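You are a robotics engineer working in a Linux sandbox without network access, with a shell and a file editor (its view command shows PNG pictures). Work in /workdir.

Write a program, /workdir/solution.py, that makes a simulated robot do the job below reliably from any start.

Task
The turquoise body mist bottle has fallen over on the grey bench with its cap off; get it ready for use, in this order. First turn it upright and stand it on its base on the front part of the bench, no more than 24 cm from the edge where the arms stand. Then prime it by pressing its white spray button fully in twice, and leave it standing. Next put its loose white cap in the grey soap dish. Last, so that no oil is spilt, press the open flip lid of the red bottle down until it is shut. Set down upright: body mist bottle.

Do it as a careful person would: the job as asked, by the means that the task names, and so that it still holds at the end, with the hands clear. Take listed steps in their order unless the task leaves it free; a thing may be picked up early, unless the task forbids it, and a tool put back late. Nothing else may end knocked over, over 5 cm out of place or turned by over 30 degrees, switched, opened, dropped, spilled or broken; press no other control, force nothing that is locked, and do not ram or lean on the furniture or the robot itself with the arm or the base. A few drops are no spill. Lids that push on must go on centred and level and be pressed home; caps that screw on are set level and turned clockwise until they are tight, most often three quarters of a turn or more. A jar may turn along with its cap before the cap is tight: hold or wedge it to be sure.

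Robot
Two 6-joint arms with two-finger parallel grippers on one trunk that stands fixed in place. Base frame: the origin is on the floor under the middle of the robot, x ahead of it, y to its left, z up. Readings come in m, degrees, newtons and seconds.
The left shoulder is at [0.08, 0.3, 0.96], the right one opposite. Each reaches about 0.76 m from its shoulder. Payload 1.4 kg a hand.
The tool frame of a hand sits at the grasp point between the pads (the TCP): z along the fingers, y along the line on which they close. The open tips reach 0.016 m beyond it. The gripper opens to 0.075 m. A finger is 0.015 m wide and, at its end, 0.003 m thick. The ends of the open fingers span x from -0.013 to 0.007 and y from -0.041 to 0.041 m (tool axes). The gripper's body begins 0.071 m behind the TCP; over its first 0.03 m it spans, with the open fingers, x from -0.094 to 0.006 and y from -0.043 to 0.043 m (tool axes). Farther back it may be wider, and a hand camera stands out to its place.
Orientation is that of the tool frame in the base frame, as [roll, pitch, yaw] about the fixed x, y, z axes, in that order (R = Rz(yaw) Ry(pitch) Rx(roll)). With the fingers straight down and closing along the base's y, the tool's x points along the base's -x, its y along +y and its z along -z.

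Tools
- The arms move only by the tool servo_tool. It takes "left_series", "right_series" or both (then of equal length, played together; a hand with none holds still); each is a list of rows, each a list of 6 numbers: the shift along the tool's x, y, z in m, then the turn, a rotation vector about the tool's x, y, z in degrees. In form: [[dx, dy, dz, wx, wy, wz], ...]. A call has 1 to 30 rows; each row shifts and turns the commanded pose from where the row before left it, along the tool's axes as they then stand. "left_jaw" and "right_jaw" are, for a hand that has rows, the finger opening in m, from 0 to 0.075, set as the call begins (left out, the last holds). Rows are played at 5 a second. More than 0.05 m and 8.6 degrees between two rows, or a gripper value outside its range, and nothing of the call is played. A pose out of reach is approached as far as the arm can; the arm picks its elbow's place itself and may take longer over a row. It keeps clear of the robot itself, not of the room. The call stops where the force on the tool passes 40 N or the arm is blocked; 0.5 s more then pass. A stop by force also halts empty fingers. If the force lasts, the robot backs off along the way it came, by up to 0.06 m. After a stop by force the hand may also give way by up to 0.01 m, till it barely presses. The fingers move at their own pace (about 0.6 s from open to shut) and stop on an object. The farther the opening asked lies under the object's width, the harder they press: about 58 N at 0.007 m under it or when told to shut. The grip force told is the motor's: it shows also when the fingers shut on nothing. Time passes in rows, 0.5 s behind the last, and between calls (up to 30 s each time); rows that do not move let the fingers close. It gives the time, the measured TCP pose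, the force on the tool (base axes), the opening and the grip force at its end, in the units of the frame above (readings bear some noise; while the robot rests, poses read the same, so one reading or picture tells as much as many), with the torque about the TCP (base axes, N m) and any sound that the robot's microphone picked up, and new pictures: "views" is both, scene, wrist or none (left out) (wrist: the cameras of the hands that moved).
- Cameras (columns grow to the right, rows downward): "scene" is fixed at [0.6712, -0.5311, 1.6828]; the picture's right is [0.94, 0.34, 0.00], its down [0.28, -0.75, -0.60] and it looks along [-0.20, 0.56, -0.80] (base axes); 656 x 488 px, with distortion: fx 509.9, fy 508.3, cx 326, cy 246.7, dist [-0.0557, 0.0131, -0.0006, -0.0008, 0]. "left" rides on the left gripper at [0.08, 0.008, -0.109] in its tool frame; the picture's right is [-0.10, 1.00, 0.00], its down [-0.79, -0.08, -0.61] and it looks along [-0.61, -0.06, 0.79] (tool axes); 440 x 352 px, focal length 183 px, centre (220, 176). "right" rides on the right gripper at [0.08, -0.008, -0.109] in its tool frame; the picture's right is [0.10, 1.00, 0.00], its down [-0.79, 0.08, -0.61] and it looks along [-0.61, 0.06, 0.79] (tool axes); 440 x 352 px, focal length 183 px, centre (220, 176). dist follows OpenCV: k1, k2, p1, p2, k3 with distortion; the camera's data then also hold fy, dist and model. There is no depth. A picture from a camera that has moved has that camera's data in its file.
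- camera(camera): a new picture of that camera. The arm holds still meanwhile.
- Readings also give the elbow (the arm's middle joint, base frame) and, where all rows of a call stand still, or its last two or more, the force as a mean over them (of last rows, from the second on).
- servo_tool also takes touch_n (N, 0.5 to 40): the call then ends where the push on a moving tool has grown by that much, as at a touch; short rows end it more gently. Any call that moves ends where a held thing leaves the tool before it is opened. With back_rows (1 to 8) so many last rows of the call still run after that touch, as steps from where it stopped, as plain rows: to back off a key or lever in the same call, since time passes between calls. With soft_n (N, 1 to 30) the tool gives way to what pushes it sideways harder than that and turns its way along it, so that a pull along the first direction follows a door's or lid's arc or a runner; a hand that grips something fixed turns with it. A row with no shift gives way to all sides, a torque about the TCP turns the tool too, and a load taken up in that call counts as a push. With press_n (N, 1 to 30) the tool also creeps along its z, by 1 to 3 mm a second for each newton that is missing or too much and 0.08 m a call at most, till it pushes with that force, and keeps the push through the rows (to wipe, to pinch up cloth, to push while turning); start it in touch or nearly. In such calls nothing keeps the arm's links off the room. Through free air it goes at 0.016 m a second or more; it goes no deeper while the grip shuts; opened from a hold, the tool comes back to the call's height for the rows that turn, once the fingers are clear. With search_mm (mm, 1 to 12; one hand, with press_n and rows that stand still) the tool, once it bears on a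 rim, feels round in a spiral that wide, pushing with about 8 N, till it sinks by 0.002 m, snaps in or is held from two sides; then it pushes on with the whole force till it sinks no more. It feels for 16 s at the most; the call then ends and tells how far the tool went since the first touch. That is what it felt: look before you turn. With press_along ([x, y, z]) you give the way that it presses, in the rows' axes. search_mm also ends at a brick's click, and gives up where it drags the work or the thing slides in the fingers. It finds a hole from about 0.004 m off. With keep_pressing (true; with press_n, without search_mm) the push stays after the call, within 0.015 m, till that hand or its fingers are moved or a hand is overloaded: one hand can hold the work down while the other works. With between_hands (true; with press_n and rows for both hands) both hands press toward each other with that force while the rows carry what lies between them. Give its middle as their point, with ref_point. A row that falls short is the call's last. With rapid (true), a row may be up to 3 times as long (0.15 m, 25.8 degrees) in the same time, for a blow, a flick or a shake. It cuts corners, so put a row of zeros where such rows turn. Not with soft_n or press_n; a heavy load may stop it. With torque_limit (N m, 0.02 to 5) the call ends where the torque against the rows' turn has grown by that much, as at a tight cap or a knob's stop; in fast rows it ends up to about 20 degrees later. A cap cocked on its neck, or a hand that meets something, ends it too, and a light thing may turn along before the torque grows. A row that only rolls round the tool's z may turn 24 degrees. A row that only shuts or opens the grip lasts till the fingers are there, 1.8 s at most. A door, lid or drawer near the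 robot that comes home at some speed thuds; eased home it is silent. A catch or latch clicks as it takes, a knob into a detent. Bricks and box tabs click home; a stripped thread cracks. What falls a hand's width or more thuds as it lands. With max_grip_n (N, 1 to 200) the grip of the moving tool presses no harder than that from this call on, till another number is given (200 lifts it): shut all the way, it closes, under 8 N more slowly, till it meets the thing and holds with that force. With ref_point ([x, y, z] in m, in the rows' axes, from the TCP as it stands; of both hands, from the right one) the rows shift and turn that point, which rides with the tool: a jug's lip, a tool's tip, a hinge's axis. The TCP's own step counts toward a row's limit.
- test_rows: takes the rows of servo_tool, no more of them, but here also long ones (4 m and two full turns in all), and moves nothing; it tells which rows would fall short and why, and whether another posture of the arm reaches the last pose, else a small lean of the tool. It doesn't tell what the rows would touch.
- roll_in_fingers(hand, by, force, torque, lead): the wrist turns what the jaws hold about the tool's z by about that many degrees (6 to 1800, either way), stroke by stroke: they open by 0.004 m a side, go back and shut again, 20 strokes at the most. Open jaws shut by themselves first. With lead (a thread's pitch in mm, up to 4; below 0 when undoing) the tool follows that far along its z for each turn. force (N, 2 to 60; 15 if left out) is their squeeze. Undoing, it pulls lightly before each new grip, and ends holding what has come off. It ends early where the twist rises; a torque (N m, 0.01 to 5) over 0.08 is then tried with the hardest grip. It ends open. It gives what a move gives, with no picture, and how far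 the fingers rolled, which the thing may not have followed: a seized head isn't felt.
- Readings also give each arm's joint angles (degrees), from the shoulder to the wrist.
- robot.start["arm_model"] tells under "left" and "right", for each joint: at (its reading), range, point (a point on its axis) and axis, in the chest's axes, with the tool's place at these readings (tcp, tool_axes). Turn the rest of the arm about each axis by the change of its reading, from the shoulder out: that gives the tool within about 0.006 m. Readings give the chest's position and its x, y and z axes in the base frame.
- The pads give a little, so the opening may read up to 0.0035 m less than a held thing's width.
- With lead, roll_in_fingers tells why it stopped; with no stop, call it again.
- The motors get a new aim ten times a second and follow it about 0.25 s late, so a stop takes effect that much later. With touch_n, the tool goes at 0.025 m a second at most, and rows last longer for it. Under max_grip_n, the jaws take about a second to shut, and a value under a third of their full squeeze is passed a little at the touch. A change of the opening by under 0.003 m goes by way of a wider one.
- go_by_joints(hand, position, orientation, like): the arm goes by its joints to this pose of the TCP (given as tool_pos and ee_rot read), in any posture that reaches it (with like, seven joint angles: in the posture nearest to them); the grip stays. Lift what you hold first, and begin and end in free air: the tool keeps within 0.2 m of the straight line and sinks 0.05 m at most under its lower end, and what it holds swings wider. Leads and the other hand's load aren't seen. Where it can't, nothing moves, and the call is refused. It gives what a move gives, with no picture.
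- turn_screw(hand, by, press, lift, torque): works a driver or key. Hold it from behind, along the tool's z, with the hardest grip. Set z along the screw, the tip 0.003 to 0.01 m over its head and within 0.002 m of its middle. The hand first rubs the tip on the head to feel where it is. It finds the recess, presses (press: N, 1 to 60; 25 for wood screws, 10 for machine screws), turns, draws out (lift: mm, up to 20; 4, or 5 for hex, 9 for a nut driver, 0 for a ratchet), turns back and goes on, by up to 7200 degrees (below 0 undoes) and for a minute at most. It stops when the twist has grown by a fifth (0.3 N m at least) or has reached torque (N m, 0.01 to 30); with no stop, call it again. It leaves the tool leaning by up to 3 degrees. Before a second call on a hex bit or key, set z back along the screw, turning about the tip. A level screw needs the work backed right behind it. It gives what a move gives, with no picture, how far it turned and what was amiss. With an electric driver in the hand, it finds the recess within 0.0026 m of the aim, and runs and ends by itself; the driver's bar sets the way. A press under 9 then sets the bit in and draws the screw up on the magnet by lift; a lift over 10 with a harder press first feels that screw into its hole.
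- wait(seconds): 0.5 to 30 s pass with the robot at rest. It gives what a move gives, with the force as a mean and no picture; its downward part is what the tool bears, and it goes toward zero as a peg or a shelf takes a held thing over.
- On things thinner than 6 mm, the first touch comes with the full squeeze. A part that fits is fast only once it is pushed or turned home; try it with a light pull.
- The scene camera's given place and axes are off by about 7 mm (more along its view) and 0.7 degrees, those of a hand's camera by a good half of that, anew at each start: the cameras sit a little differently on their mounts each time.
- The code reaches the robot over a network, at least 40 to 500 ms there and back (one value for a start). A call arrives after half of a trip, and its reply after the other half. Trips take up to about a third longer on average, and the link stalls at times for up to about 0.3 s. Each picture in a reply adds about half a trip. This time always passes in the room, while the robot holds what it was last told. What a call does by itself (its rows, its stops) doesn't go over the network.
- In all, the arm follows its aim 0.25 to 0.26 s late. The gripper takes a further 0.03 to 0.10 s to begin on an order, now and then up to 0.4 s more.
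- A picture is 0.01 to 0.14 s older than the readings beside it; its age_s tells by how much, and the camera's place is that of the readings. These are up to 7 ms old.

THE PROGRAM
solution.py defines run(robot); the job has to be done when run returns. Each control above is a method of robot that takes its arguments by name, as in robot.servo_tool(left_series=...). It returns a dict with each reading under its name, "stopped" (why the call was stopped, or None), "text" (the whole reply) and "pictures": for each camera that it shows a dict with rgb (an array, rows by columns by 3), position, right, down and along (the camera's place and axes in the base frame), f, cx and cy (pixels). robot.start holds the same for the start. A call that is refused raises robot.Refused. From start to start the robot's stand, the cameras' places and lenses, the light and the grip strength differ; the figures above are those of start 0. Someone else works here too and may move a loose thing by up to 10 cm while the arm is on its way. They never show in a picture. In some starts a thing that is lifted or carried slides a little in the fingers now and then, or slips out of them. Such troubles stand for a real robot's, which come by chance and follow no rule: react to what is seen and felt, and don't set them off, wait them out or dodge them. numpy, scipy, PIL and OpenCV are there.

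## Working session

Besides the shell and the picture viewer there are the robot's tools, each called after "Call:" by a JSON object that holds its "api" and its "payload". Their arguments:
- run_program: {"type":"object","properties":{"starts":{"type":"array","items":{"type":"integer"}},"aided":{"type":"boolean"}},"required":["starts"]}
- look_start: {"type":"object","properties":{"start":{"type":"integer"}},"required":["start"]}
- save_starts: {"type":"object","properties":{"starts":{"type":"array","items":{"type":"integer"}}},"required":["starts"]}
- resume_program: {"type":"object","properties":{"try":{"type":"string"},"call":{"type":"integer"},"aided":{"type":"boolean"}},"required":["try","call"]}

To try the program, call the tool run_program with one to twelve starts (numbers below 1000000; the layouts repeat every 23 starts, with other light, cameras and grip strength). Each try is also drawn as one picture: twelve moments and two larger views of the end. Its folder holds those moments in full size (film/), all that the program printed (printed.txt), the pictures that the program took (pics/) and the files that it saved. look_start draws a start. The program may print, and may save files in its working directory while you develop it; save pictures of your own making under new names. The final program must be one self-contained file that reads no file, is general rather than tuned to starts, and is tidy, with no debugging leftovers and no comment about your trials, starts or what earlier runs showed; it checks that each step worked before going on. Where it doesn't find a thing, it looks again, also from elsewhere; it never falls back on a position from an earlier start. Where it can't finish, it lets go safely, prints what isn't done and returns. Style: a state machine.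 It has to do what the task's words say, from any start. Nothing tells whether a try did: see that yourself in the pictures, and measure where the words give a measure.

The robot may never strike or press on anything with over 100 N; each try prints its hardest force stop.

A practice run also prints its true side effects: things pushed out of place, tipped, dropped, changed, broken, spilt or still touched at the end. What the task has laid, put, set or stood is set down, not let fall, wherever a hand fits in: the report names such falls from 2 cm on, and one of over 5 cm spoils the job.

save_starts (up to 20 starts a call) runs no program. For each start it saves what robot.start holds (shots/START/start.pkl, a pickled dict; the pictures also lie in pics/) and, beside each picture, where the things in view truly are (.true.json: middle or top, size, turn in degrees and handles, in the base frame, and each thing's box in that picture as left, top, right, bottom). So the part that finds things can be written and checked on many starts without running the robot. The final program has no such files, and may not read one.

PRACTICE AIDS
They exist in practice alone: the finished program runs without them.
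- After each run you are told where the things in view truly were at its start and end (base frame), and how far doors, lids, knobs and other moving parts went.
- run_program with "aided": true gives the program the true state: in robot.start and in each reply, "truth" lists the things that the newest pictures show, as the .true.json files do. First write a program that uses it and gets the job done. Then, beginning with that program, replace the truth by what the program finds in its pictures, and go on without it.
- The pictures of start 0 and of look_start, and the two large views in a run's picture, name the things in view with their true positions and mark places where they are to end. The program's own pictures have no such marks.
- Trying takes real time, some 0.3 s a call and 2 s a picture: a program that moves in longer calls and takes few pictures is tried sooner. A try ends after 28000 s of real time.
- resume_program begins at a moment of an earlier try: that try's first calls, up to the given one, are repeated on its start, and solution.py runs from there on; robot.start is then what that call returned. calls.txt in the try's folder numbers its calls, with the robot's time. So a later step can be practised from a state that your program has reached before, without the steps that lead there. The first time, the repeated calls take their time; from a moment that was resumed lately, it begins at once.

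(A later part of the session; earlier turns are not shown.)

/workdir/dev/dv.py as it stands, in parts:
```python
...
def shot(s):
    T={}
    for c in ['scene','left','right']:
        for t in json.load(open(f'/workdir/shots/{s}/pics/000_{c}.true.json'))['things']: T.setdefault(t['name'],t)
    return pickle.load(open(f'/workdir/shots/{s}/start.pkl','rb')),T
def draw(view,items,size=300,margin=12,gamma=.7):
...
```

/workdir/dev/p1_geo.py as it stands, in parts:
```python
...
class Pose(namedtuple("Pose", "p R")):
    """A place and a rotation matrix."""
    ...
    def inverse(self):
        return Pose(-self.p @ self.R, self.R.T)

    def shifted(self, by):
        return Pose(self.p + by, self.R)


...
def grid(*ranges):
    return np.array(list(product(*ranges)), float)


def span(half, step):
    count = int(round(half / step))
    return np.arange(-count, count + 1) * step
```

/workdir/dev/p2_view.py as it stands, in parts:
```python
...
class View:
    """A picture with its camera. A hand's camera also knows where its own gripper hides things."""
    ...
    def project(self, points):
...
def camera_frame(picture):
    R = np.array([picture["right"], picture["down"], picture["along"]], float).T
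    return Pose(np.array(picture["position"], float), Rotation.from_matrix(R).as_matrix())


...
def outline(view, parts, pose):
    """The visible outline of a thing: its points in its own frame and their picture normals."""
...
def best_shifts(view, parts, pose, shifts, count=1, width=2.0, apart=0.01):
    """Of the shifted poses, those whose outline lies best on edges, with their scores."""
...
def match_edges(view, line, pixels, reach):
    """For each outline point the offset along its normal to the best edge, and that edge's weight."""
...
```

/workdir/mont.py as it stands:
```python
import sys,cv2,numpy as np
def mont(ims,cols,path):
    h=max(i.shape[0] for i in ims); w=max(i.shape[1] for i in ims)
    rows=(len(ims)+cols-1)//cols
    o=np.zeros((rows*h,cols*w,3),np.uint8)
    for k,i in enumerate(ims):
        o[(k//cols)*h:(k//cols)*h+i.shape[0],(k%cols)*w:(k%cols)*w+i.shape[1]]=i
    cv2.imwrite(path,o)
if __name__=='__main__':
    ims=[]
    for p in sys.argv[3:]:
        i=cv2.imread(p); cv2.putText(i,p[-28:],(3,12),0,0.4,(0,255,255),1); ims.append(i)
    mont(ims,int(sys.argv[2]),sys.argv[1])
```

View /workdir/start0/pics/000_scene.png

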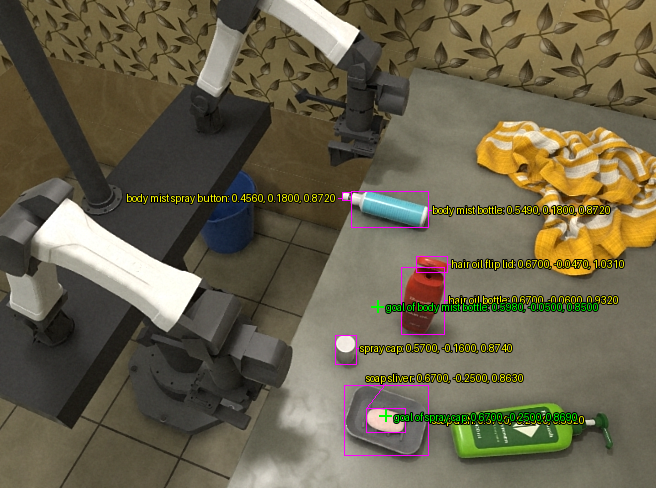

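```bash
cd /workdir; cat dev/e2.py dev/e3.py dev/e4.py dev/model.py; cat shots/0/pics/000_scene.true.json | python3 -c "
import json,sys
d=json.load(sys.stdin)
for t in d['things']: print(t)
print({k:v for k,v in d.items() if k!='things'})"; ls runs runs/*/pics | head -120
```

```text
def run(robot):
  try:
    L=A(robot,'left')
    T=truth(robot.start); b=np.array(T['body mist bottle']['centre']); edge=T['bench front']['top'][0]-.122
    g=b+[.081-.075,0,0]
    Rg=tool_axes(0,40)
    L.go(L.p+[0,0,.08],tag='up')
    jgo(L,g+[-.08,0,.14],tool_axes(0,20),tag='look',views='both')
    jgo(L,g+[-.03,0,.07],Rg,tag='pre')
    settle(L,g+[-.03,0,.07],Rg,n=1,views='both')
    L.go(L.p+[.03,0,-.06],tag='down',step=.015); settle(L,g+[0,0,.002],Rg,views='both')
    L.go(L.p,jaw=0,still=4,tag='shut',views='both'); show(L.r,'body mist bottle')
    L.go(L.p+[0,0,.05],tag='lift',step=.015,views='both'); show(L.r,'body mist bottle')
    L.go(L.p+[0,0,.05],tag='lift',step=.015)
    P=np.array([edge+.07,.22,.85+.075]); Rp=tool_axes(-78,50,180)
    jgo(L,P+[0,0,.04],Rp,np.radians([-8,55,58,64,40,95]),tag='turn',views='both'); show(L.r,'body mist bottle')
    settle(L,P+[0,0,.02],Rp,views='both'); show(L.r,'body mist bottle')
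    for i in range(10):
        L.go(L.p+[0,0,-.004],tag='lower',still=2); show(L.r,'body mist bottle')
    L.go(L.p,jaw=.075,still=4,tag='open',views='both'); show(L.r,'body mist bottle')
    L.go(L.p-L.R[:,2]*.07+[0,0,.02],tag='back',views='both'); show(L.r,'body mist bottle','body mist spray button')
    L.go(L.p+[-.05,0.03,.05],tag='back')
    bt=np.array(truth(L.r)['body mist spray button']['handles'][0])
    az=np.degrees(np.arctan2(bt[1]-.3,bt[0]-.06)); Rb=tool_axes(az,85); d=np.array([np.cos(np.radians(az)),np.sin(np.radians(az)),0])
    jgo(L,bt-d*.13+[0,0,-.02],tool_axes(az,70),L.K.at,tag='prepress',left_jaw=0.,views='both')
    jgo(L,bt-d*.05+[0,0,.03],Rb,tag='prepress',views='both')
    settle(L,bt+d*.008+[0,0,.02],Rb,views='both')
    for i in range(16):
        L.go(L.p+[0,0,-.004],tag='press',still=2,views='both' if i%5==4 else 'none'); show(L.r,'body mist bottle','body mist spray button')
        if L.r['left_contact_force'][2]>25: break
    L.go(L.p+[0,0,.08],tag='up',step=.01,views='both'); show(L.r,'body mist bottle','body mist spray button')
  finally:
    save()
def run(robot):
  try:
    L=A(robot,'left')
    bt=np.array([.551,.218,1.031]); az=np.degrees(np.arctan2(bt[1]-.3,bt[0]-.06)); d=np.array([np.cos(np.radians(az)),np.sin(np.radians(az)),0])
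    for th,over in ((45,.002),(45,.002)):
        R=tool_axes(az,th); P=bt+d*over-R@[.005,0,.016]
        L.go(L.p+[0,0,.02],tag='up')
        jgo(L,P+[0,0,.025],R); settle(L,P+[0,0,.012],R,views='both')
        for i in range(4): L.go(L.p+[0,0,-.004],tag='press',still=1)
        q0=qnow(L); p0,R0,J,_=L.K.fk(q0)
        for F in list(range(2,22,1)):
            qc=q0+J.T@np.array([0,0,-F,0,0,0.])/KP
            p,R,_,_=L.K.fk(qc)
            L.go(p,R,tag='F%d'%F,still=1,views='both' if F in(6,14) else 'none'); brief(L.r)
            if L.r['stopped']: break
            if truth(L.r)['body mist bottle']['tilt']>6: break
        L.go(p0+[0,0,.02],R0,tag='up',step=.01,views='both'); brief(L.r)
  finally:
    save()
def lid(r):
    T=truth(r); b=T['hair oil bottle']; print('      red',b['centre'],b['tilt'],b['yaw'],'lid',T.get('hair oil flip lid',{}).get('now'))
def cap(r):
    T=truth(r); b=T.get('spray cap',{}); print('      cap',b.get('centre'),b.get('tilt'),b.get('foot_top_z'),T['soap sliver']['centre'])
def run(robot):
  try:
    A_=A(robot,'right'); T=truth(robot.start)
    azi=lambda p:np.degrees(np.arctan2(p[1]+.3,p[0]-.06))
    c=np.array(T['spray cap']['centre']); D=np.array(T['soap dish']['centre'])
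    A_.go(A_.p+[0,0,.08],tag='up')
    g=c+[0,0,.01]; Rg=tool_axes(azi(c),55)
    jgo(A_,g+[-.04,-.015,.1],tool_axes(azi(c),35),views='both')
    jgo(A_,g+[-.02,-.007,.05],Rg); settle(A_,g+[-.02,-.007,.05],Rg,n=1,views='both')
    A_.go(A_.p+[.02,.007,-.045],step=.015); settle(A_,g,Rg,views='both')
    A_.go(A_.p,jaw=0,still=5,tag='shut',max_grip_n=15,views='both'); cap(A_.r)
    A_.go(A_.p+[0,0,.05],tag='lift',step=.015,views='both'); cap(A_.r)
    P=np.array([D[0],D[1],.866+.034]); Rp=tool_axes(azi(D),55)
    jgo(A_,P+[0,0,.04],Rp,views='both'); settle(A_,P+[0,0,.012],Rp,views='both'); cap(A_.r)
    for i in range(5): A_.go(A_.p+[0,0,-.004],still=1,tag='lower'); cap(A_.r)
    A_.go(A_.p,jaw=.06,still=4,tag='open',views='both'); cap(A_.r)
    A_.go(A_.p+[-.02,0,.06],tag='up',step=.015,views='both'); cap(A_.r)
    pv=np.array(T['hair oil flip lid']['pivot']); R=tool_axes(azi(pv),82); tip=R@[.006,0,.014]; d=R[:,2]*[1,1,0]
    jgo(A_,np.array([.5,-.2,1.0]),tool_axes(azi(pv),60),right_jaw=0.,views='both')
    jgo(A_,pv-d*.1+[0,0,.0],tool_axes(azi(pv),60),views='both')
    jgo(A_,pv-d*.07+[0,0.02,.04],R,views='both')
    jgo(A_,pv+[0,.022,.045]-tip,R,views='both')
    settle(A_,pv+[0,.018,.027]-tip,R,views='both')
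    off=A_.p-A_.meas()[0]
    for y,z in [(.01,.027),(.005,.026),(0,.025),(-.005,.023),(-.01,.021),(-.014,.018),(-.018,.015),(-.02,.012),(-.021,.008),(-.021,.004)]:
        A_.go(pv+[0,y,z]-tip+off,still=1,tag='lid',views='both' if y in(0,-.014) else 'none'); lid(A_.r)
    q0=qnow(A_); p0,R0,J,_=A_.K.fk(q0)
    for F in range(1,12):
        p,Rr,_,_=A_.K.fk(q0+J.T@np.array([0,0,-F,0,0,0.])/KP)
        A_.go(p,Rr,tag='F%d'%F,still=1,views='both' if F in(2,) else 'none'); lid(A_.r)
        if A_.r['stopped'] or truth(A_.r)['hair oil bottle']['tilt']>6: break
    A_.go(p0+[0,0,.03],R0,tag='up',step=.01,views='both'); lid(A_.r)
    jgo(A_,pv-d*.1+[0,0,.03],tool_axes(azi(pv),60),views='both')
  finally:
    save()
MODEL={'arm_model': {'left': {'at': [0.27, 26.63, 0.0, 93.31, 59.93, 90.29, -0.25], 'range': [[-148.0, 173.0], [-88.0, 118.0], [0.0, 0.0], [2.0, 175.0], [-88.0, 88.0], [2.0, 178.0], [-118.0, 118.0]], 'point': [[0.06, 0.3, -0.0409], [0.08, 0.2999, 0.0], [0.08, 0.2999, 0.0], [0.1983, 0.2993, 0.236], [0.4406, 0.2982, 0.1657], [0.4802, 0.298, 0.0918], [0.4408, 0.2984, 0.0564]], 'axis': [[0.0, 0.0, -1.0], [0.0046, 1.0, 0.0], [0.0, 0.0, 0.0], [0.0046, 1.0, 0.0], [0.0046, 1.0, 0.0], [1.0, -0.0046, 0.0024], [-0.0024, -0.0051, 1.0]], 'slides': [False, False, False, False, False, False, False], 'tcp': [0.3971, 0.2995, -0.0747], 'tool_axes': [[-1.0, 0.009, -0.0024], [0.009, 0.9999, 0.0051], [0.0024, 0.0051, -1.0]]}, 'right': {'at': [0.25, 26.82, 0.0, 93.36, 60.05, 89.66, -0.31], 'range': [[-148.0, 173.0], [-88.0, 118.0], [0.0, 0.0], [2.0, 175.0], [-88.0, 88.0], [2.0, 178.0], [-118.0, 118.0]], 'point': [[0.06, -0.3, -0.0409], [0.08, -0.2999, 0.0], [0.08, -0.2999, 0.0], [0.1991, -0.2994, 0.2356], [0.4411, -0.2983, 0.1643], [0.4803, -0.2981, 0.0902], [0.4406, -0.2981, 0.055]], 'axis':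 [[0.0, 0.0, 1.0], [-0.0044, 1.0, 0.0], [0.0, 0.0, 0.0], [-0.0044, 1.0, 0.0], [-0.0044, 1.0, 0.0], [-1.0, -0.0044, 0.0039], [-0.0039, 0.0059, -1.0]], 'slides': [False, False, False, False, False, False, False], 'tcp': [0.3961, -0.2978, -0.0758], 'tool_axes': [[-0.9999, -0.0099, 0.0039], [-0.0099, 0.9999, 0.0059], [-0.0039, 0.0059, -1.0]]}}, 'chest axes': [[1.0, 0.0, 0.0], [0.0, 1.0, 0.0], [0.0, 0.0, 1.0]], 'chest position': [0.0, 0.0, 0.96]}
{'name': 'body mist bottle', 'centre': [0.549, 0.18, 0.872], 'size': [0.045, 0.045, 0.162], 'yaw': -90.0, 'tilt': 90, 'foot_top_z': [0.846, 0.898], 'box': [351, 191, 428, 227]}
{'name': 'bench front', 'top': [0.598, -0.05, 0.85], 'size': [0.244, 1.52], 'yaw': -180.0}
{'name': 'body mist spray button', 'centre': [0.456, 0.18, 0.872], 'handles': [[0.449, 0.18, 0.872]], 'moves': 'slides', 'axis': [1.0, 0.0, 0.0], 'now': -0.0, 'shut_open': [0.0, 0.005], 'box': [342, 192, 351, 200]}
{'name': 'spray cap', 'centre': [0.57, -0.16, 0.874], 'size': [0.033, 0.032, 0.049], 'yaw': -180.0, 'tilt': 0, 'foot_top_z': [0.85, 0.899], 'box': [335, 335, 356, 364]}
{'name': 'soap dish', 'centre': [0.67, -0.25, 0.862], 'size': [0.125, 0.09, 0.024], 'yaw': -180.0, 'tilt': 0, 'foot_top_z': [0.85, 0.874], 'box': [344, 385, 428, 455]}
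{'name': 'hair oil flip lid', 'centre': [0.67, -0.047, 1.031], 'handles': [[0.67, -0.057, 1.045]], 'moves': 'turns', 'axis': [-1.0, 0.0, 0.0], 'pivot': [0.67, -0.044, 1.014], 'now': 60.0, 'shut_open': [0.0, 150.0], 'box': [416, 256, 447, 272]}
{'name': 'soap sliver', 'centre': [0.67, -0.25, 0.863], 'size': [0.062, 0.034, 0.006], 'yaw': -174.0, 'tilt': 0, 'foot_top_z': [0.859, 0.866], 'box': [366, 408, 405, 432]}
{'name': 'hair oil bottle', 'centre': [0.67, -0.06, 0.932], 'size': [0.062, 0.034, 0.163], 'yaw': 0.0, 'tilt': 0, 'foot_top_z': [0.85, 1.013], 'box': [401, 267, 444, 334]}
{'name': 'top bench drawer', 'centre': [0.727, 0.452, 0.729], 'handles': [[0.482, 0.452, 0.746]], 'moves': 'slides', 'axis': [-1.0, 0.0, 0.0], 'now': -0.0, 'shut_open': [0.0, 0.475]}
{'name': 'rolled towel', 'centre': [0.619, -0.385, 0.513], 'size': [0.24, 0.095, 0.086], 'yaw': -87.0, 'tilt': 0, 'foot_top_z': [0.469, 0.556]}
{'time_s': 0.0}
runs:
003_start0
004_start0
005_start0
006_start0
007_start1
008_start0
008_start1
008_start2

runs/003_start0/pics:
000_left.json
000_left.png
000_right.json
000_right.png
000_scene.json
000_scene.png
020_left.json
020_left.png
020_scene.json
020_scene.png
021_left.json
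021_left.png
021_scene.json
021_scene.png
022_left.json
022_left.png
022_scene.json
022_scene.png
024_left.json
024_left.png
024_scene.json
024_scene.png
025_left.json
025_left.png
025_scene.json
025_scene.png
028_right.json
028_right.png
028_scene.json
028_scene.png
029_right.json
029_right.png
029_scene.json
029_scene.png
030_right.json
030_right.png
030_scene.json
030_scene.png

runs/004_start0/pics:
000_left.json
000_left.png
000_right.json
000_right.png
000_scene.json
000_scene.png
002_left.json
002_left.png
002_scene.json
002_scene.png
004_left.json
004_left.png
004_scene.json
004_scene.png
007_left.json
007_left.png
007_scene.json
007_scene.png
008_left.json
008_left.png
008_scene.json
008_scene.png
009_left.json
009_left.png
009_scene.json
009_scene.png
011_left.json
011_left.png
011_scene.json
011_scene.png
013_left.json
013_left.png
013_scene.json
013_scene.png
026_left.json
026_left.png
026_scene.json
026_scene.png
027_left.json
027_left.png
027_scene.json
027_scene.png
029_left.json
029_left.png
029_scene.json
029_scene.png
030_left.json
030_left.png
030_scene.json
030_scene.png
032_left.json
032_left.png
032_scene.json
032_scene.png
037_left.json
037_left.png
037_scene.json
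037_scene.png
042_left.json
042_left.png
042_scene.json
042_scene.png
047_left.json
047_left.png
047_scene.json
047_scene.png
049_left.json
049_left.png
049_scene.json
```

```bash
cd /workdir/dev; cat > f1.py <<'E'
from dv import *
ims=[]
for s,side in [(0,'left'),(1,'right'),(5,'left'),(7,'right'),(12,'left'),(22,'right')]:
    st,T=shot(s); p=st['pictures'][side]
    im=(255*(p['rgb'][...,::-1]/255.)**.6).astype(np.uint8)
    ims.append(cv2.resize(im[130:300,110:330],None,fx=2.6,fy=2.6,interpolation=cv2.INTER_CUBIC))
mont(ims,3,'../tmp/a.png')
print({k:v for k,v in p.items() if k!='rgb'}); print(st.keys())
E
python3 f1.py
```

```text
{'position': array([ 0.3173, -0.3107,  0.9936]), 'right': array([-0.1014,  0.9948,  0.0075]), 'down': array([0.7827, 0.075 , 0.6179]), 'along': array([ 0.6142,  0.0684, -0.7862]), 'f': 183.4, 'cx': 220.0, 'cy': 176.0, 'age_s': 0.093}
dict_keys(['stopped', 'text', 't', 'left_tool_pos', 'left_ee_rot', 'left_contact_force', 'left_torque', 'left_finger_gap', 'left_grip_force', 'left_joint angles', 'left_elbow', 'right_tool_pos', 'right_ee_rot', 'right_contact_force', 'right_torque', 'right_finger_gap', 'right_grip_force', 'right_joint angles', 'right_elbow', 'chest position', 'chest axes', 'pictures', 'arm_model'])
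```

View /workdir/tmp/a.png

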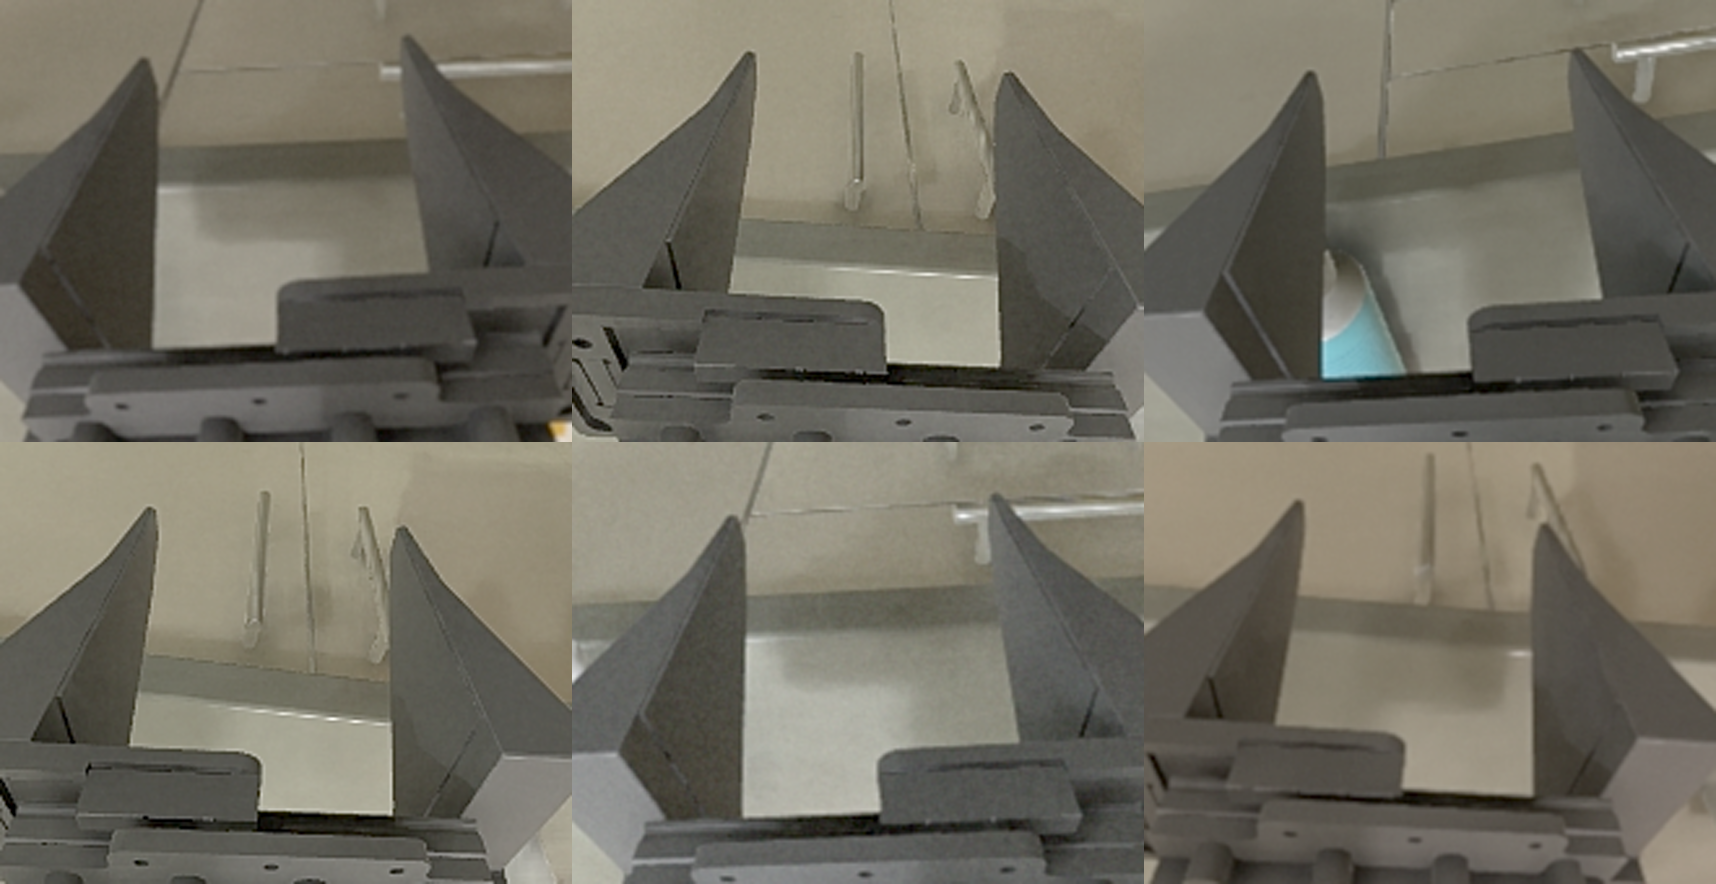

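```bash
cd /workdir/dev; cat > f2.py <<'E'
from dv import *
from scipy.optimize import least_squares
def toolpose(r,side): return Pose(np.array(r[side+'_tool_pos']),Rotation.from_euler('xyz',r[side+'_ee_rot'],degrees=True).as_matrix())
V=[]
for s in range(40):
    st,T=shot(s)
    for side in('left','right'):
        p=st['pictures'][side]; V.append((View(p,toolpose(st,side).inverse()@camera_frame(p)),st[side+'_finger_gap'],side))
print(V[0][0].frame,V[2][0].frame,V[1][0].frame,[v[0].focal[0] for v in V[:12]])
v=V[0][0]
def back(px,axis,val):
    d=np.r_[(np.array(px)/2.6+[110,130]-v.centre)/v.focal,1]@v.frame.R.T; return v.frame.p+d*(val-v.frame.p[axis])/d[axis]
for px in[(146,58),(152,70),(158,100),(158,200),(153,340)]: print('in',back(px,1,-.0375))
for px in[(146,58),(135,68),(100,120),(50,170),(0,225)]: print('out',back(px,0,.006))
for px in[(407,36),(402,50),(404,90),(415,170),(428,270)]: print('in',back(px,1,.0375))
for px in[(407,36),(418,44),(465,95),(520,140),(570,175)]: print('out',back(px,0,.006))
E
python3 f2.py
```

```text
Pose(p=array([ 0.0797,  0.0074, -0.1103]), R=array([[-0.0967, -0.7867, -0.6097],
       [ 0.9953, -0.0758, -0.0601],
       [ 0.0011, -0.6127,  0.7903]])) Pose(p=array([ 0.0798,  0.0083, -0.1102]), R=array([[-0.0965, -0.7877, -0.6085],
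       [ 0.9953, -0.0753, -0.0604],
       [ 0.0018, -0.6115,  0.7913]])) Pose(p=array([ 0.0809, -0.0069, -0.1095]), R=array([[ 0.0978, -0.7872, -0.6089],
       [ 0.9952,  0.0774,  0.0598],
       [ 0.0001, -0.6119,  0.791 ]])) [np.float64(183.4), np.float64(183.4), np.float64(183.4), np.float64(183.4), np.float64(183.4), np.float64(183.4), np.float64(183.4), np.float64(183.4), np.float64(183.4), np.float64(183.4), np.float64(183.4), np.float64(183.4)]
in [ 0.016  -0.0375  0.0042]
in [ 0.0111 -0.0375  0.0058]
in [ 0.0024 -0.0375  0.0032]
in [-0.0159 -0.0375 -0.0192]
in [-0.0353 -0.0375 -0.0491]
out [ 0.006  -0.0446  0.0223]
out [ 0.006  -0.0467  0.0165]
out [ 0.006  -0.0497 -0.0094]
out [ 0.006  -0.0561 -0.028 ]
out [ 0.006  -0.0606 -0.0443]
in [0.0075 0.0375 0.0193]
in [-0.0005  0.0375  0.025 ]
in [-0.0118  0.0375  0.0185]
in [-0.027   0.0375 -0.0032]
in [-0.0449  0.0375 -0.0268]
out [0.006  0.0381 0.0221]
out [0.006  0.0403 0.0166]
out [ 0.006   0.0462 -0.0108]
out [ 0.006   0.0528 -0.0292]
out [ 0.006   0.0583 -0.0408]
```

```bash
cd /workdir/dev; cat >> f2.py <<'E'
IN=np.array([(.004,.0155),(-.002,.0145),(-.009,.008),(-.022,-.011),(-.033,-.028)])
OUT=np.array([(.001,.0155),(.004,.011),(.0105,-.012),(.017,-.030),(.021,-.042)])
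class Fingers:
    kind='dark'; middle=np.zeros(3)
    def __init__(s,IN,OUT,gap):
        s.g=[];s.id=[]
        for sg in(-1,1):
            for k,(pts,out) in enumerate((([(x,sg*gap/2,z) for x,z in IN],(-1,0,1)),([(.006,sg*(gap/2+y),z) for y,z in OUT],(0,sg,.6)))):
                pts=np.array(pts)
                for i,(a,b) in enumerate(zip(pts,pts[1:])):
                    t=np.array([.1,.3,.5,.7,.9])[:,None]
                    s.g.append((a+t*(b-a),np.tile(b-a,(5,1)),np.tile(np.array(out,float),(5,1)),'dark'))
    def edges(s,eye): return s.g
poses=[]
for v,gap,side in V:
    F=[Fingers(IN,OUT,gap)]
    poses.append(best_shifts(v,F,ORIGIN,grid(span(.012,.0015),span(.012,.0015),span(.012,.003))@v.frame.R.T)[0][1])
for it in range(8):
    obs=[];S=[]
    for i,(v,gap,side) in enumerate(V):
        F=[Fingers(IN,OUT,gap)]
        f=fit(v,F,poses[i],(.004,)*3+(.01,.01,.3),frame=v.frame.R,reaches=(4,3,2.5)); poses[i]=f.pose; S.append(f.support)
    m=np.mean([p.p for p in poses],0)
    for i,(v,gap,side) in enumerate(V):
        l=outline(v,[Fingers(IN,OUT,gap)],poses[i]); px=v.project(poses[i].at(l.points)); o,w=match_edges(v,l,px,3)
        obs.append((px+o[:,None]*l.normals,l.normals,w)); poses[i]=poses[i].shifted(-m)
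    x0=np.r_[IN.ravel(),OUT.ravel()]
    def res(x):
        P=np.concatenate([g[0] for g in Fingers(x[:10].reshape(5,2),x[10:].reshape(5,2),.0749).g])
        return np.concatenate([np.sqrt(w)*np.sum((v.project(p.at(P))-t)*n,1) for (v,_,_),p,(t,n,w) in zip(V,poses,obs)]+[(x-x0)*3000])
    x=least_squares(res,x0,loss='soft_l1',x_scale=1e-3,max_nfev=5).x; IN=x[:10].reshape(5,2);OUT=x[10:].reshape(5,2)
    print(m,np.mean(S),np.min(S))
print(IN.round(4).tolist(),OUT.round(4).tolist())
E_=np.array([p.p@v.frame.R for p,(v,_,_) in zip(poses,V)])*1000
print(E_.std(0),np.abs(E_).max(0),E_[::2].mean(0),E_[1::2].mean(0))
order=np.argsort(S)
mont([draw(V[i][0],[([Fingers(IN,OUT,V[i][1])],poses[i])],size=500) for i in list(order[:3])+list(order[-3:])],3,'../tmp/a.png')
E
python3 f2.py | tail -11
```

```text
out [ 0.006   0.0583 -0.0408]
[-0.0017 -0.     -0.0003] 0.7119262234989037 0.6212996978651985
[ 0.     -0.     -0.0001] 0.8380494200085706 0.7655878075603647
[-0.0001  0.      0.0001] 0.87302871014786 0.7856354337333263
[-0.0001  0.      0.0001] 0.8737214959558773 0.7815329895025837
[-0.0001  0.      0.0001] 0.8735534430487227 0.7848135852115938
[-0.0001  0.      0.0001] 0.8729779379514333 0.789490827096637
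[-0.0001  0.      0.0001] 0.8727578794636945 0.7917884280709684
[-0.0001  0.      0.0001] 0.8730918422539246 0.7942007758471948
[[0.0041, 0.0136], [-0.0036, 0.014], [-0.0101, 0.008], [-0.0236, -0.0095], [-0.034, -0.0275]] [[0.0004, 0.0149], [0.0027, 0.0138], [0.0074, -0.0122], [0.0148, -0.0296], [0.0199, -0.042]]
[2.8574 2.8941 3.9927] [ 8.5556  8.9507 10.9952] [ 0.6698  0.3075 -1.1876] [-0.7509 -0.4161  1.1028]
```

View /workdir/tmp/a.png

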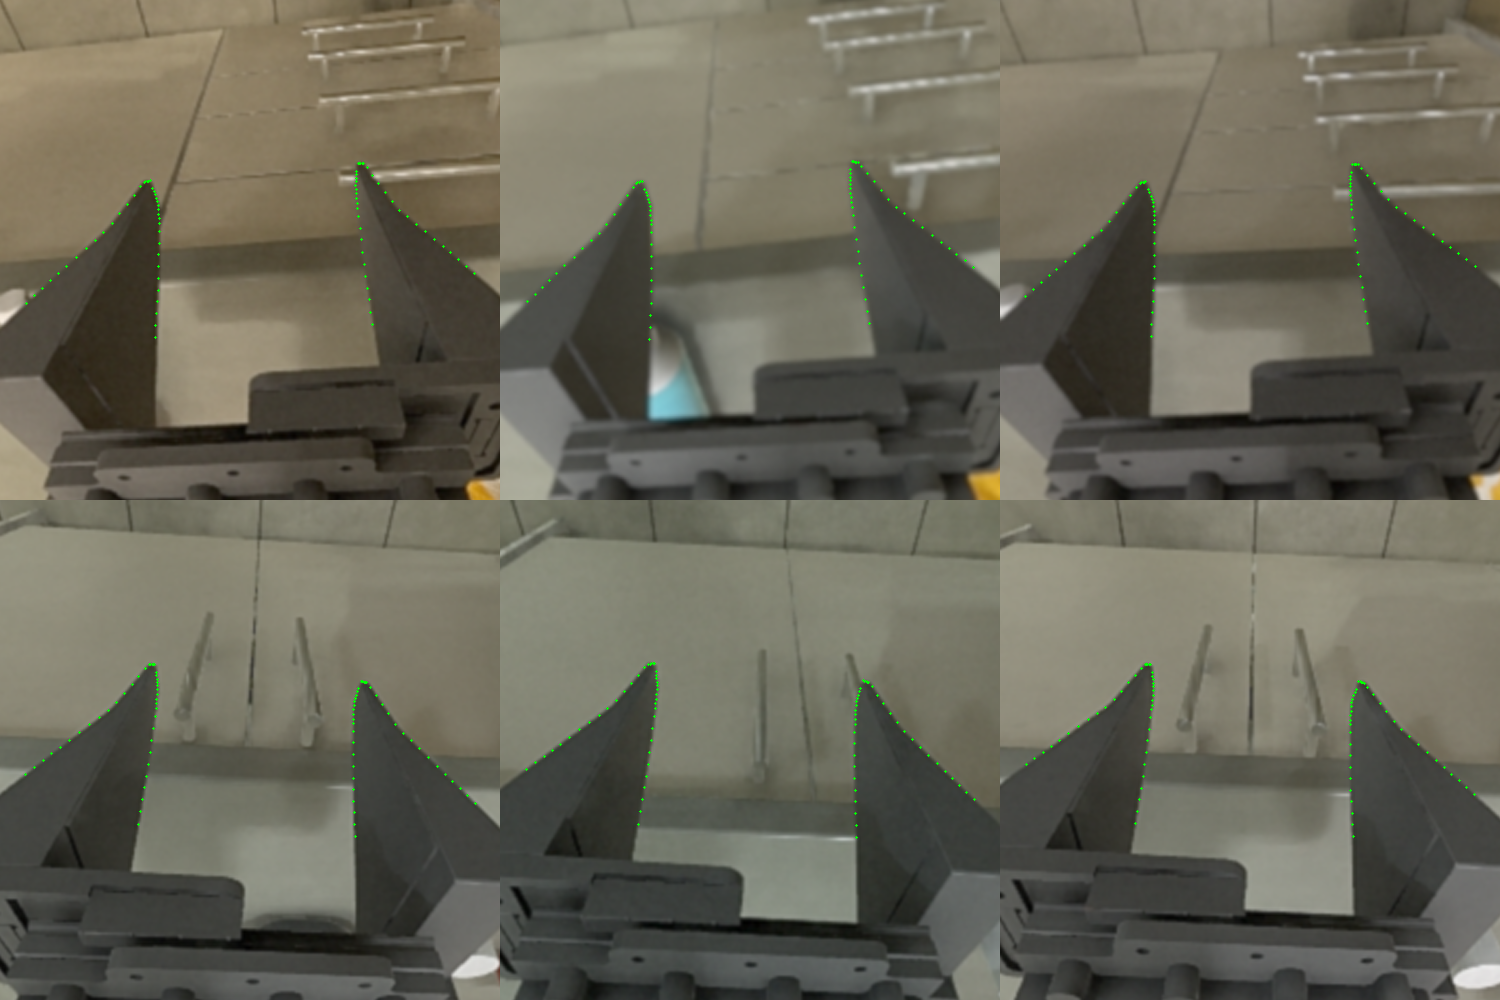

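```bash
cd /workdir/dev; cat > g1.py <<'E'
from dv import *
ims=[]
for s in range(40):
    st,T=shot(s); v=View(st['pictures']['scene'])
    c=v.project(np.array(T['spray cap']['centre'])*.6+.4*np.array(T['soap dish']['centre'])); k=1.3
    M=np.array([[k,0,105-k*c[0]],[0,k,105-k*c[1]]])
    im=cv2.warpAffine(np.ascontiguousarray(st['pictures']['scene']['rgb'][...,::-1]),M,(210,210),flags=cv2.INTER_CUBIC); cv2.putText(im,str(s),(2,12),0,.45,(0,255,255)); ims.append(im)
mont(ims,8,'../tmp/a.png')
E
python3 g1.py
```

```text
(no output)
```

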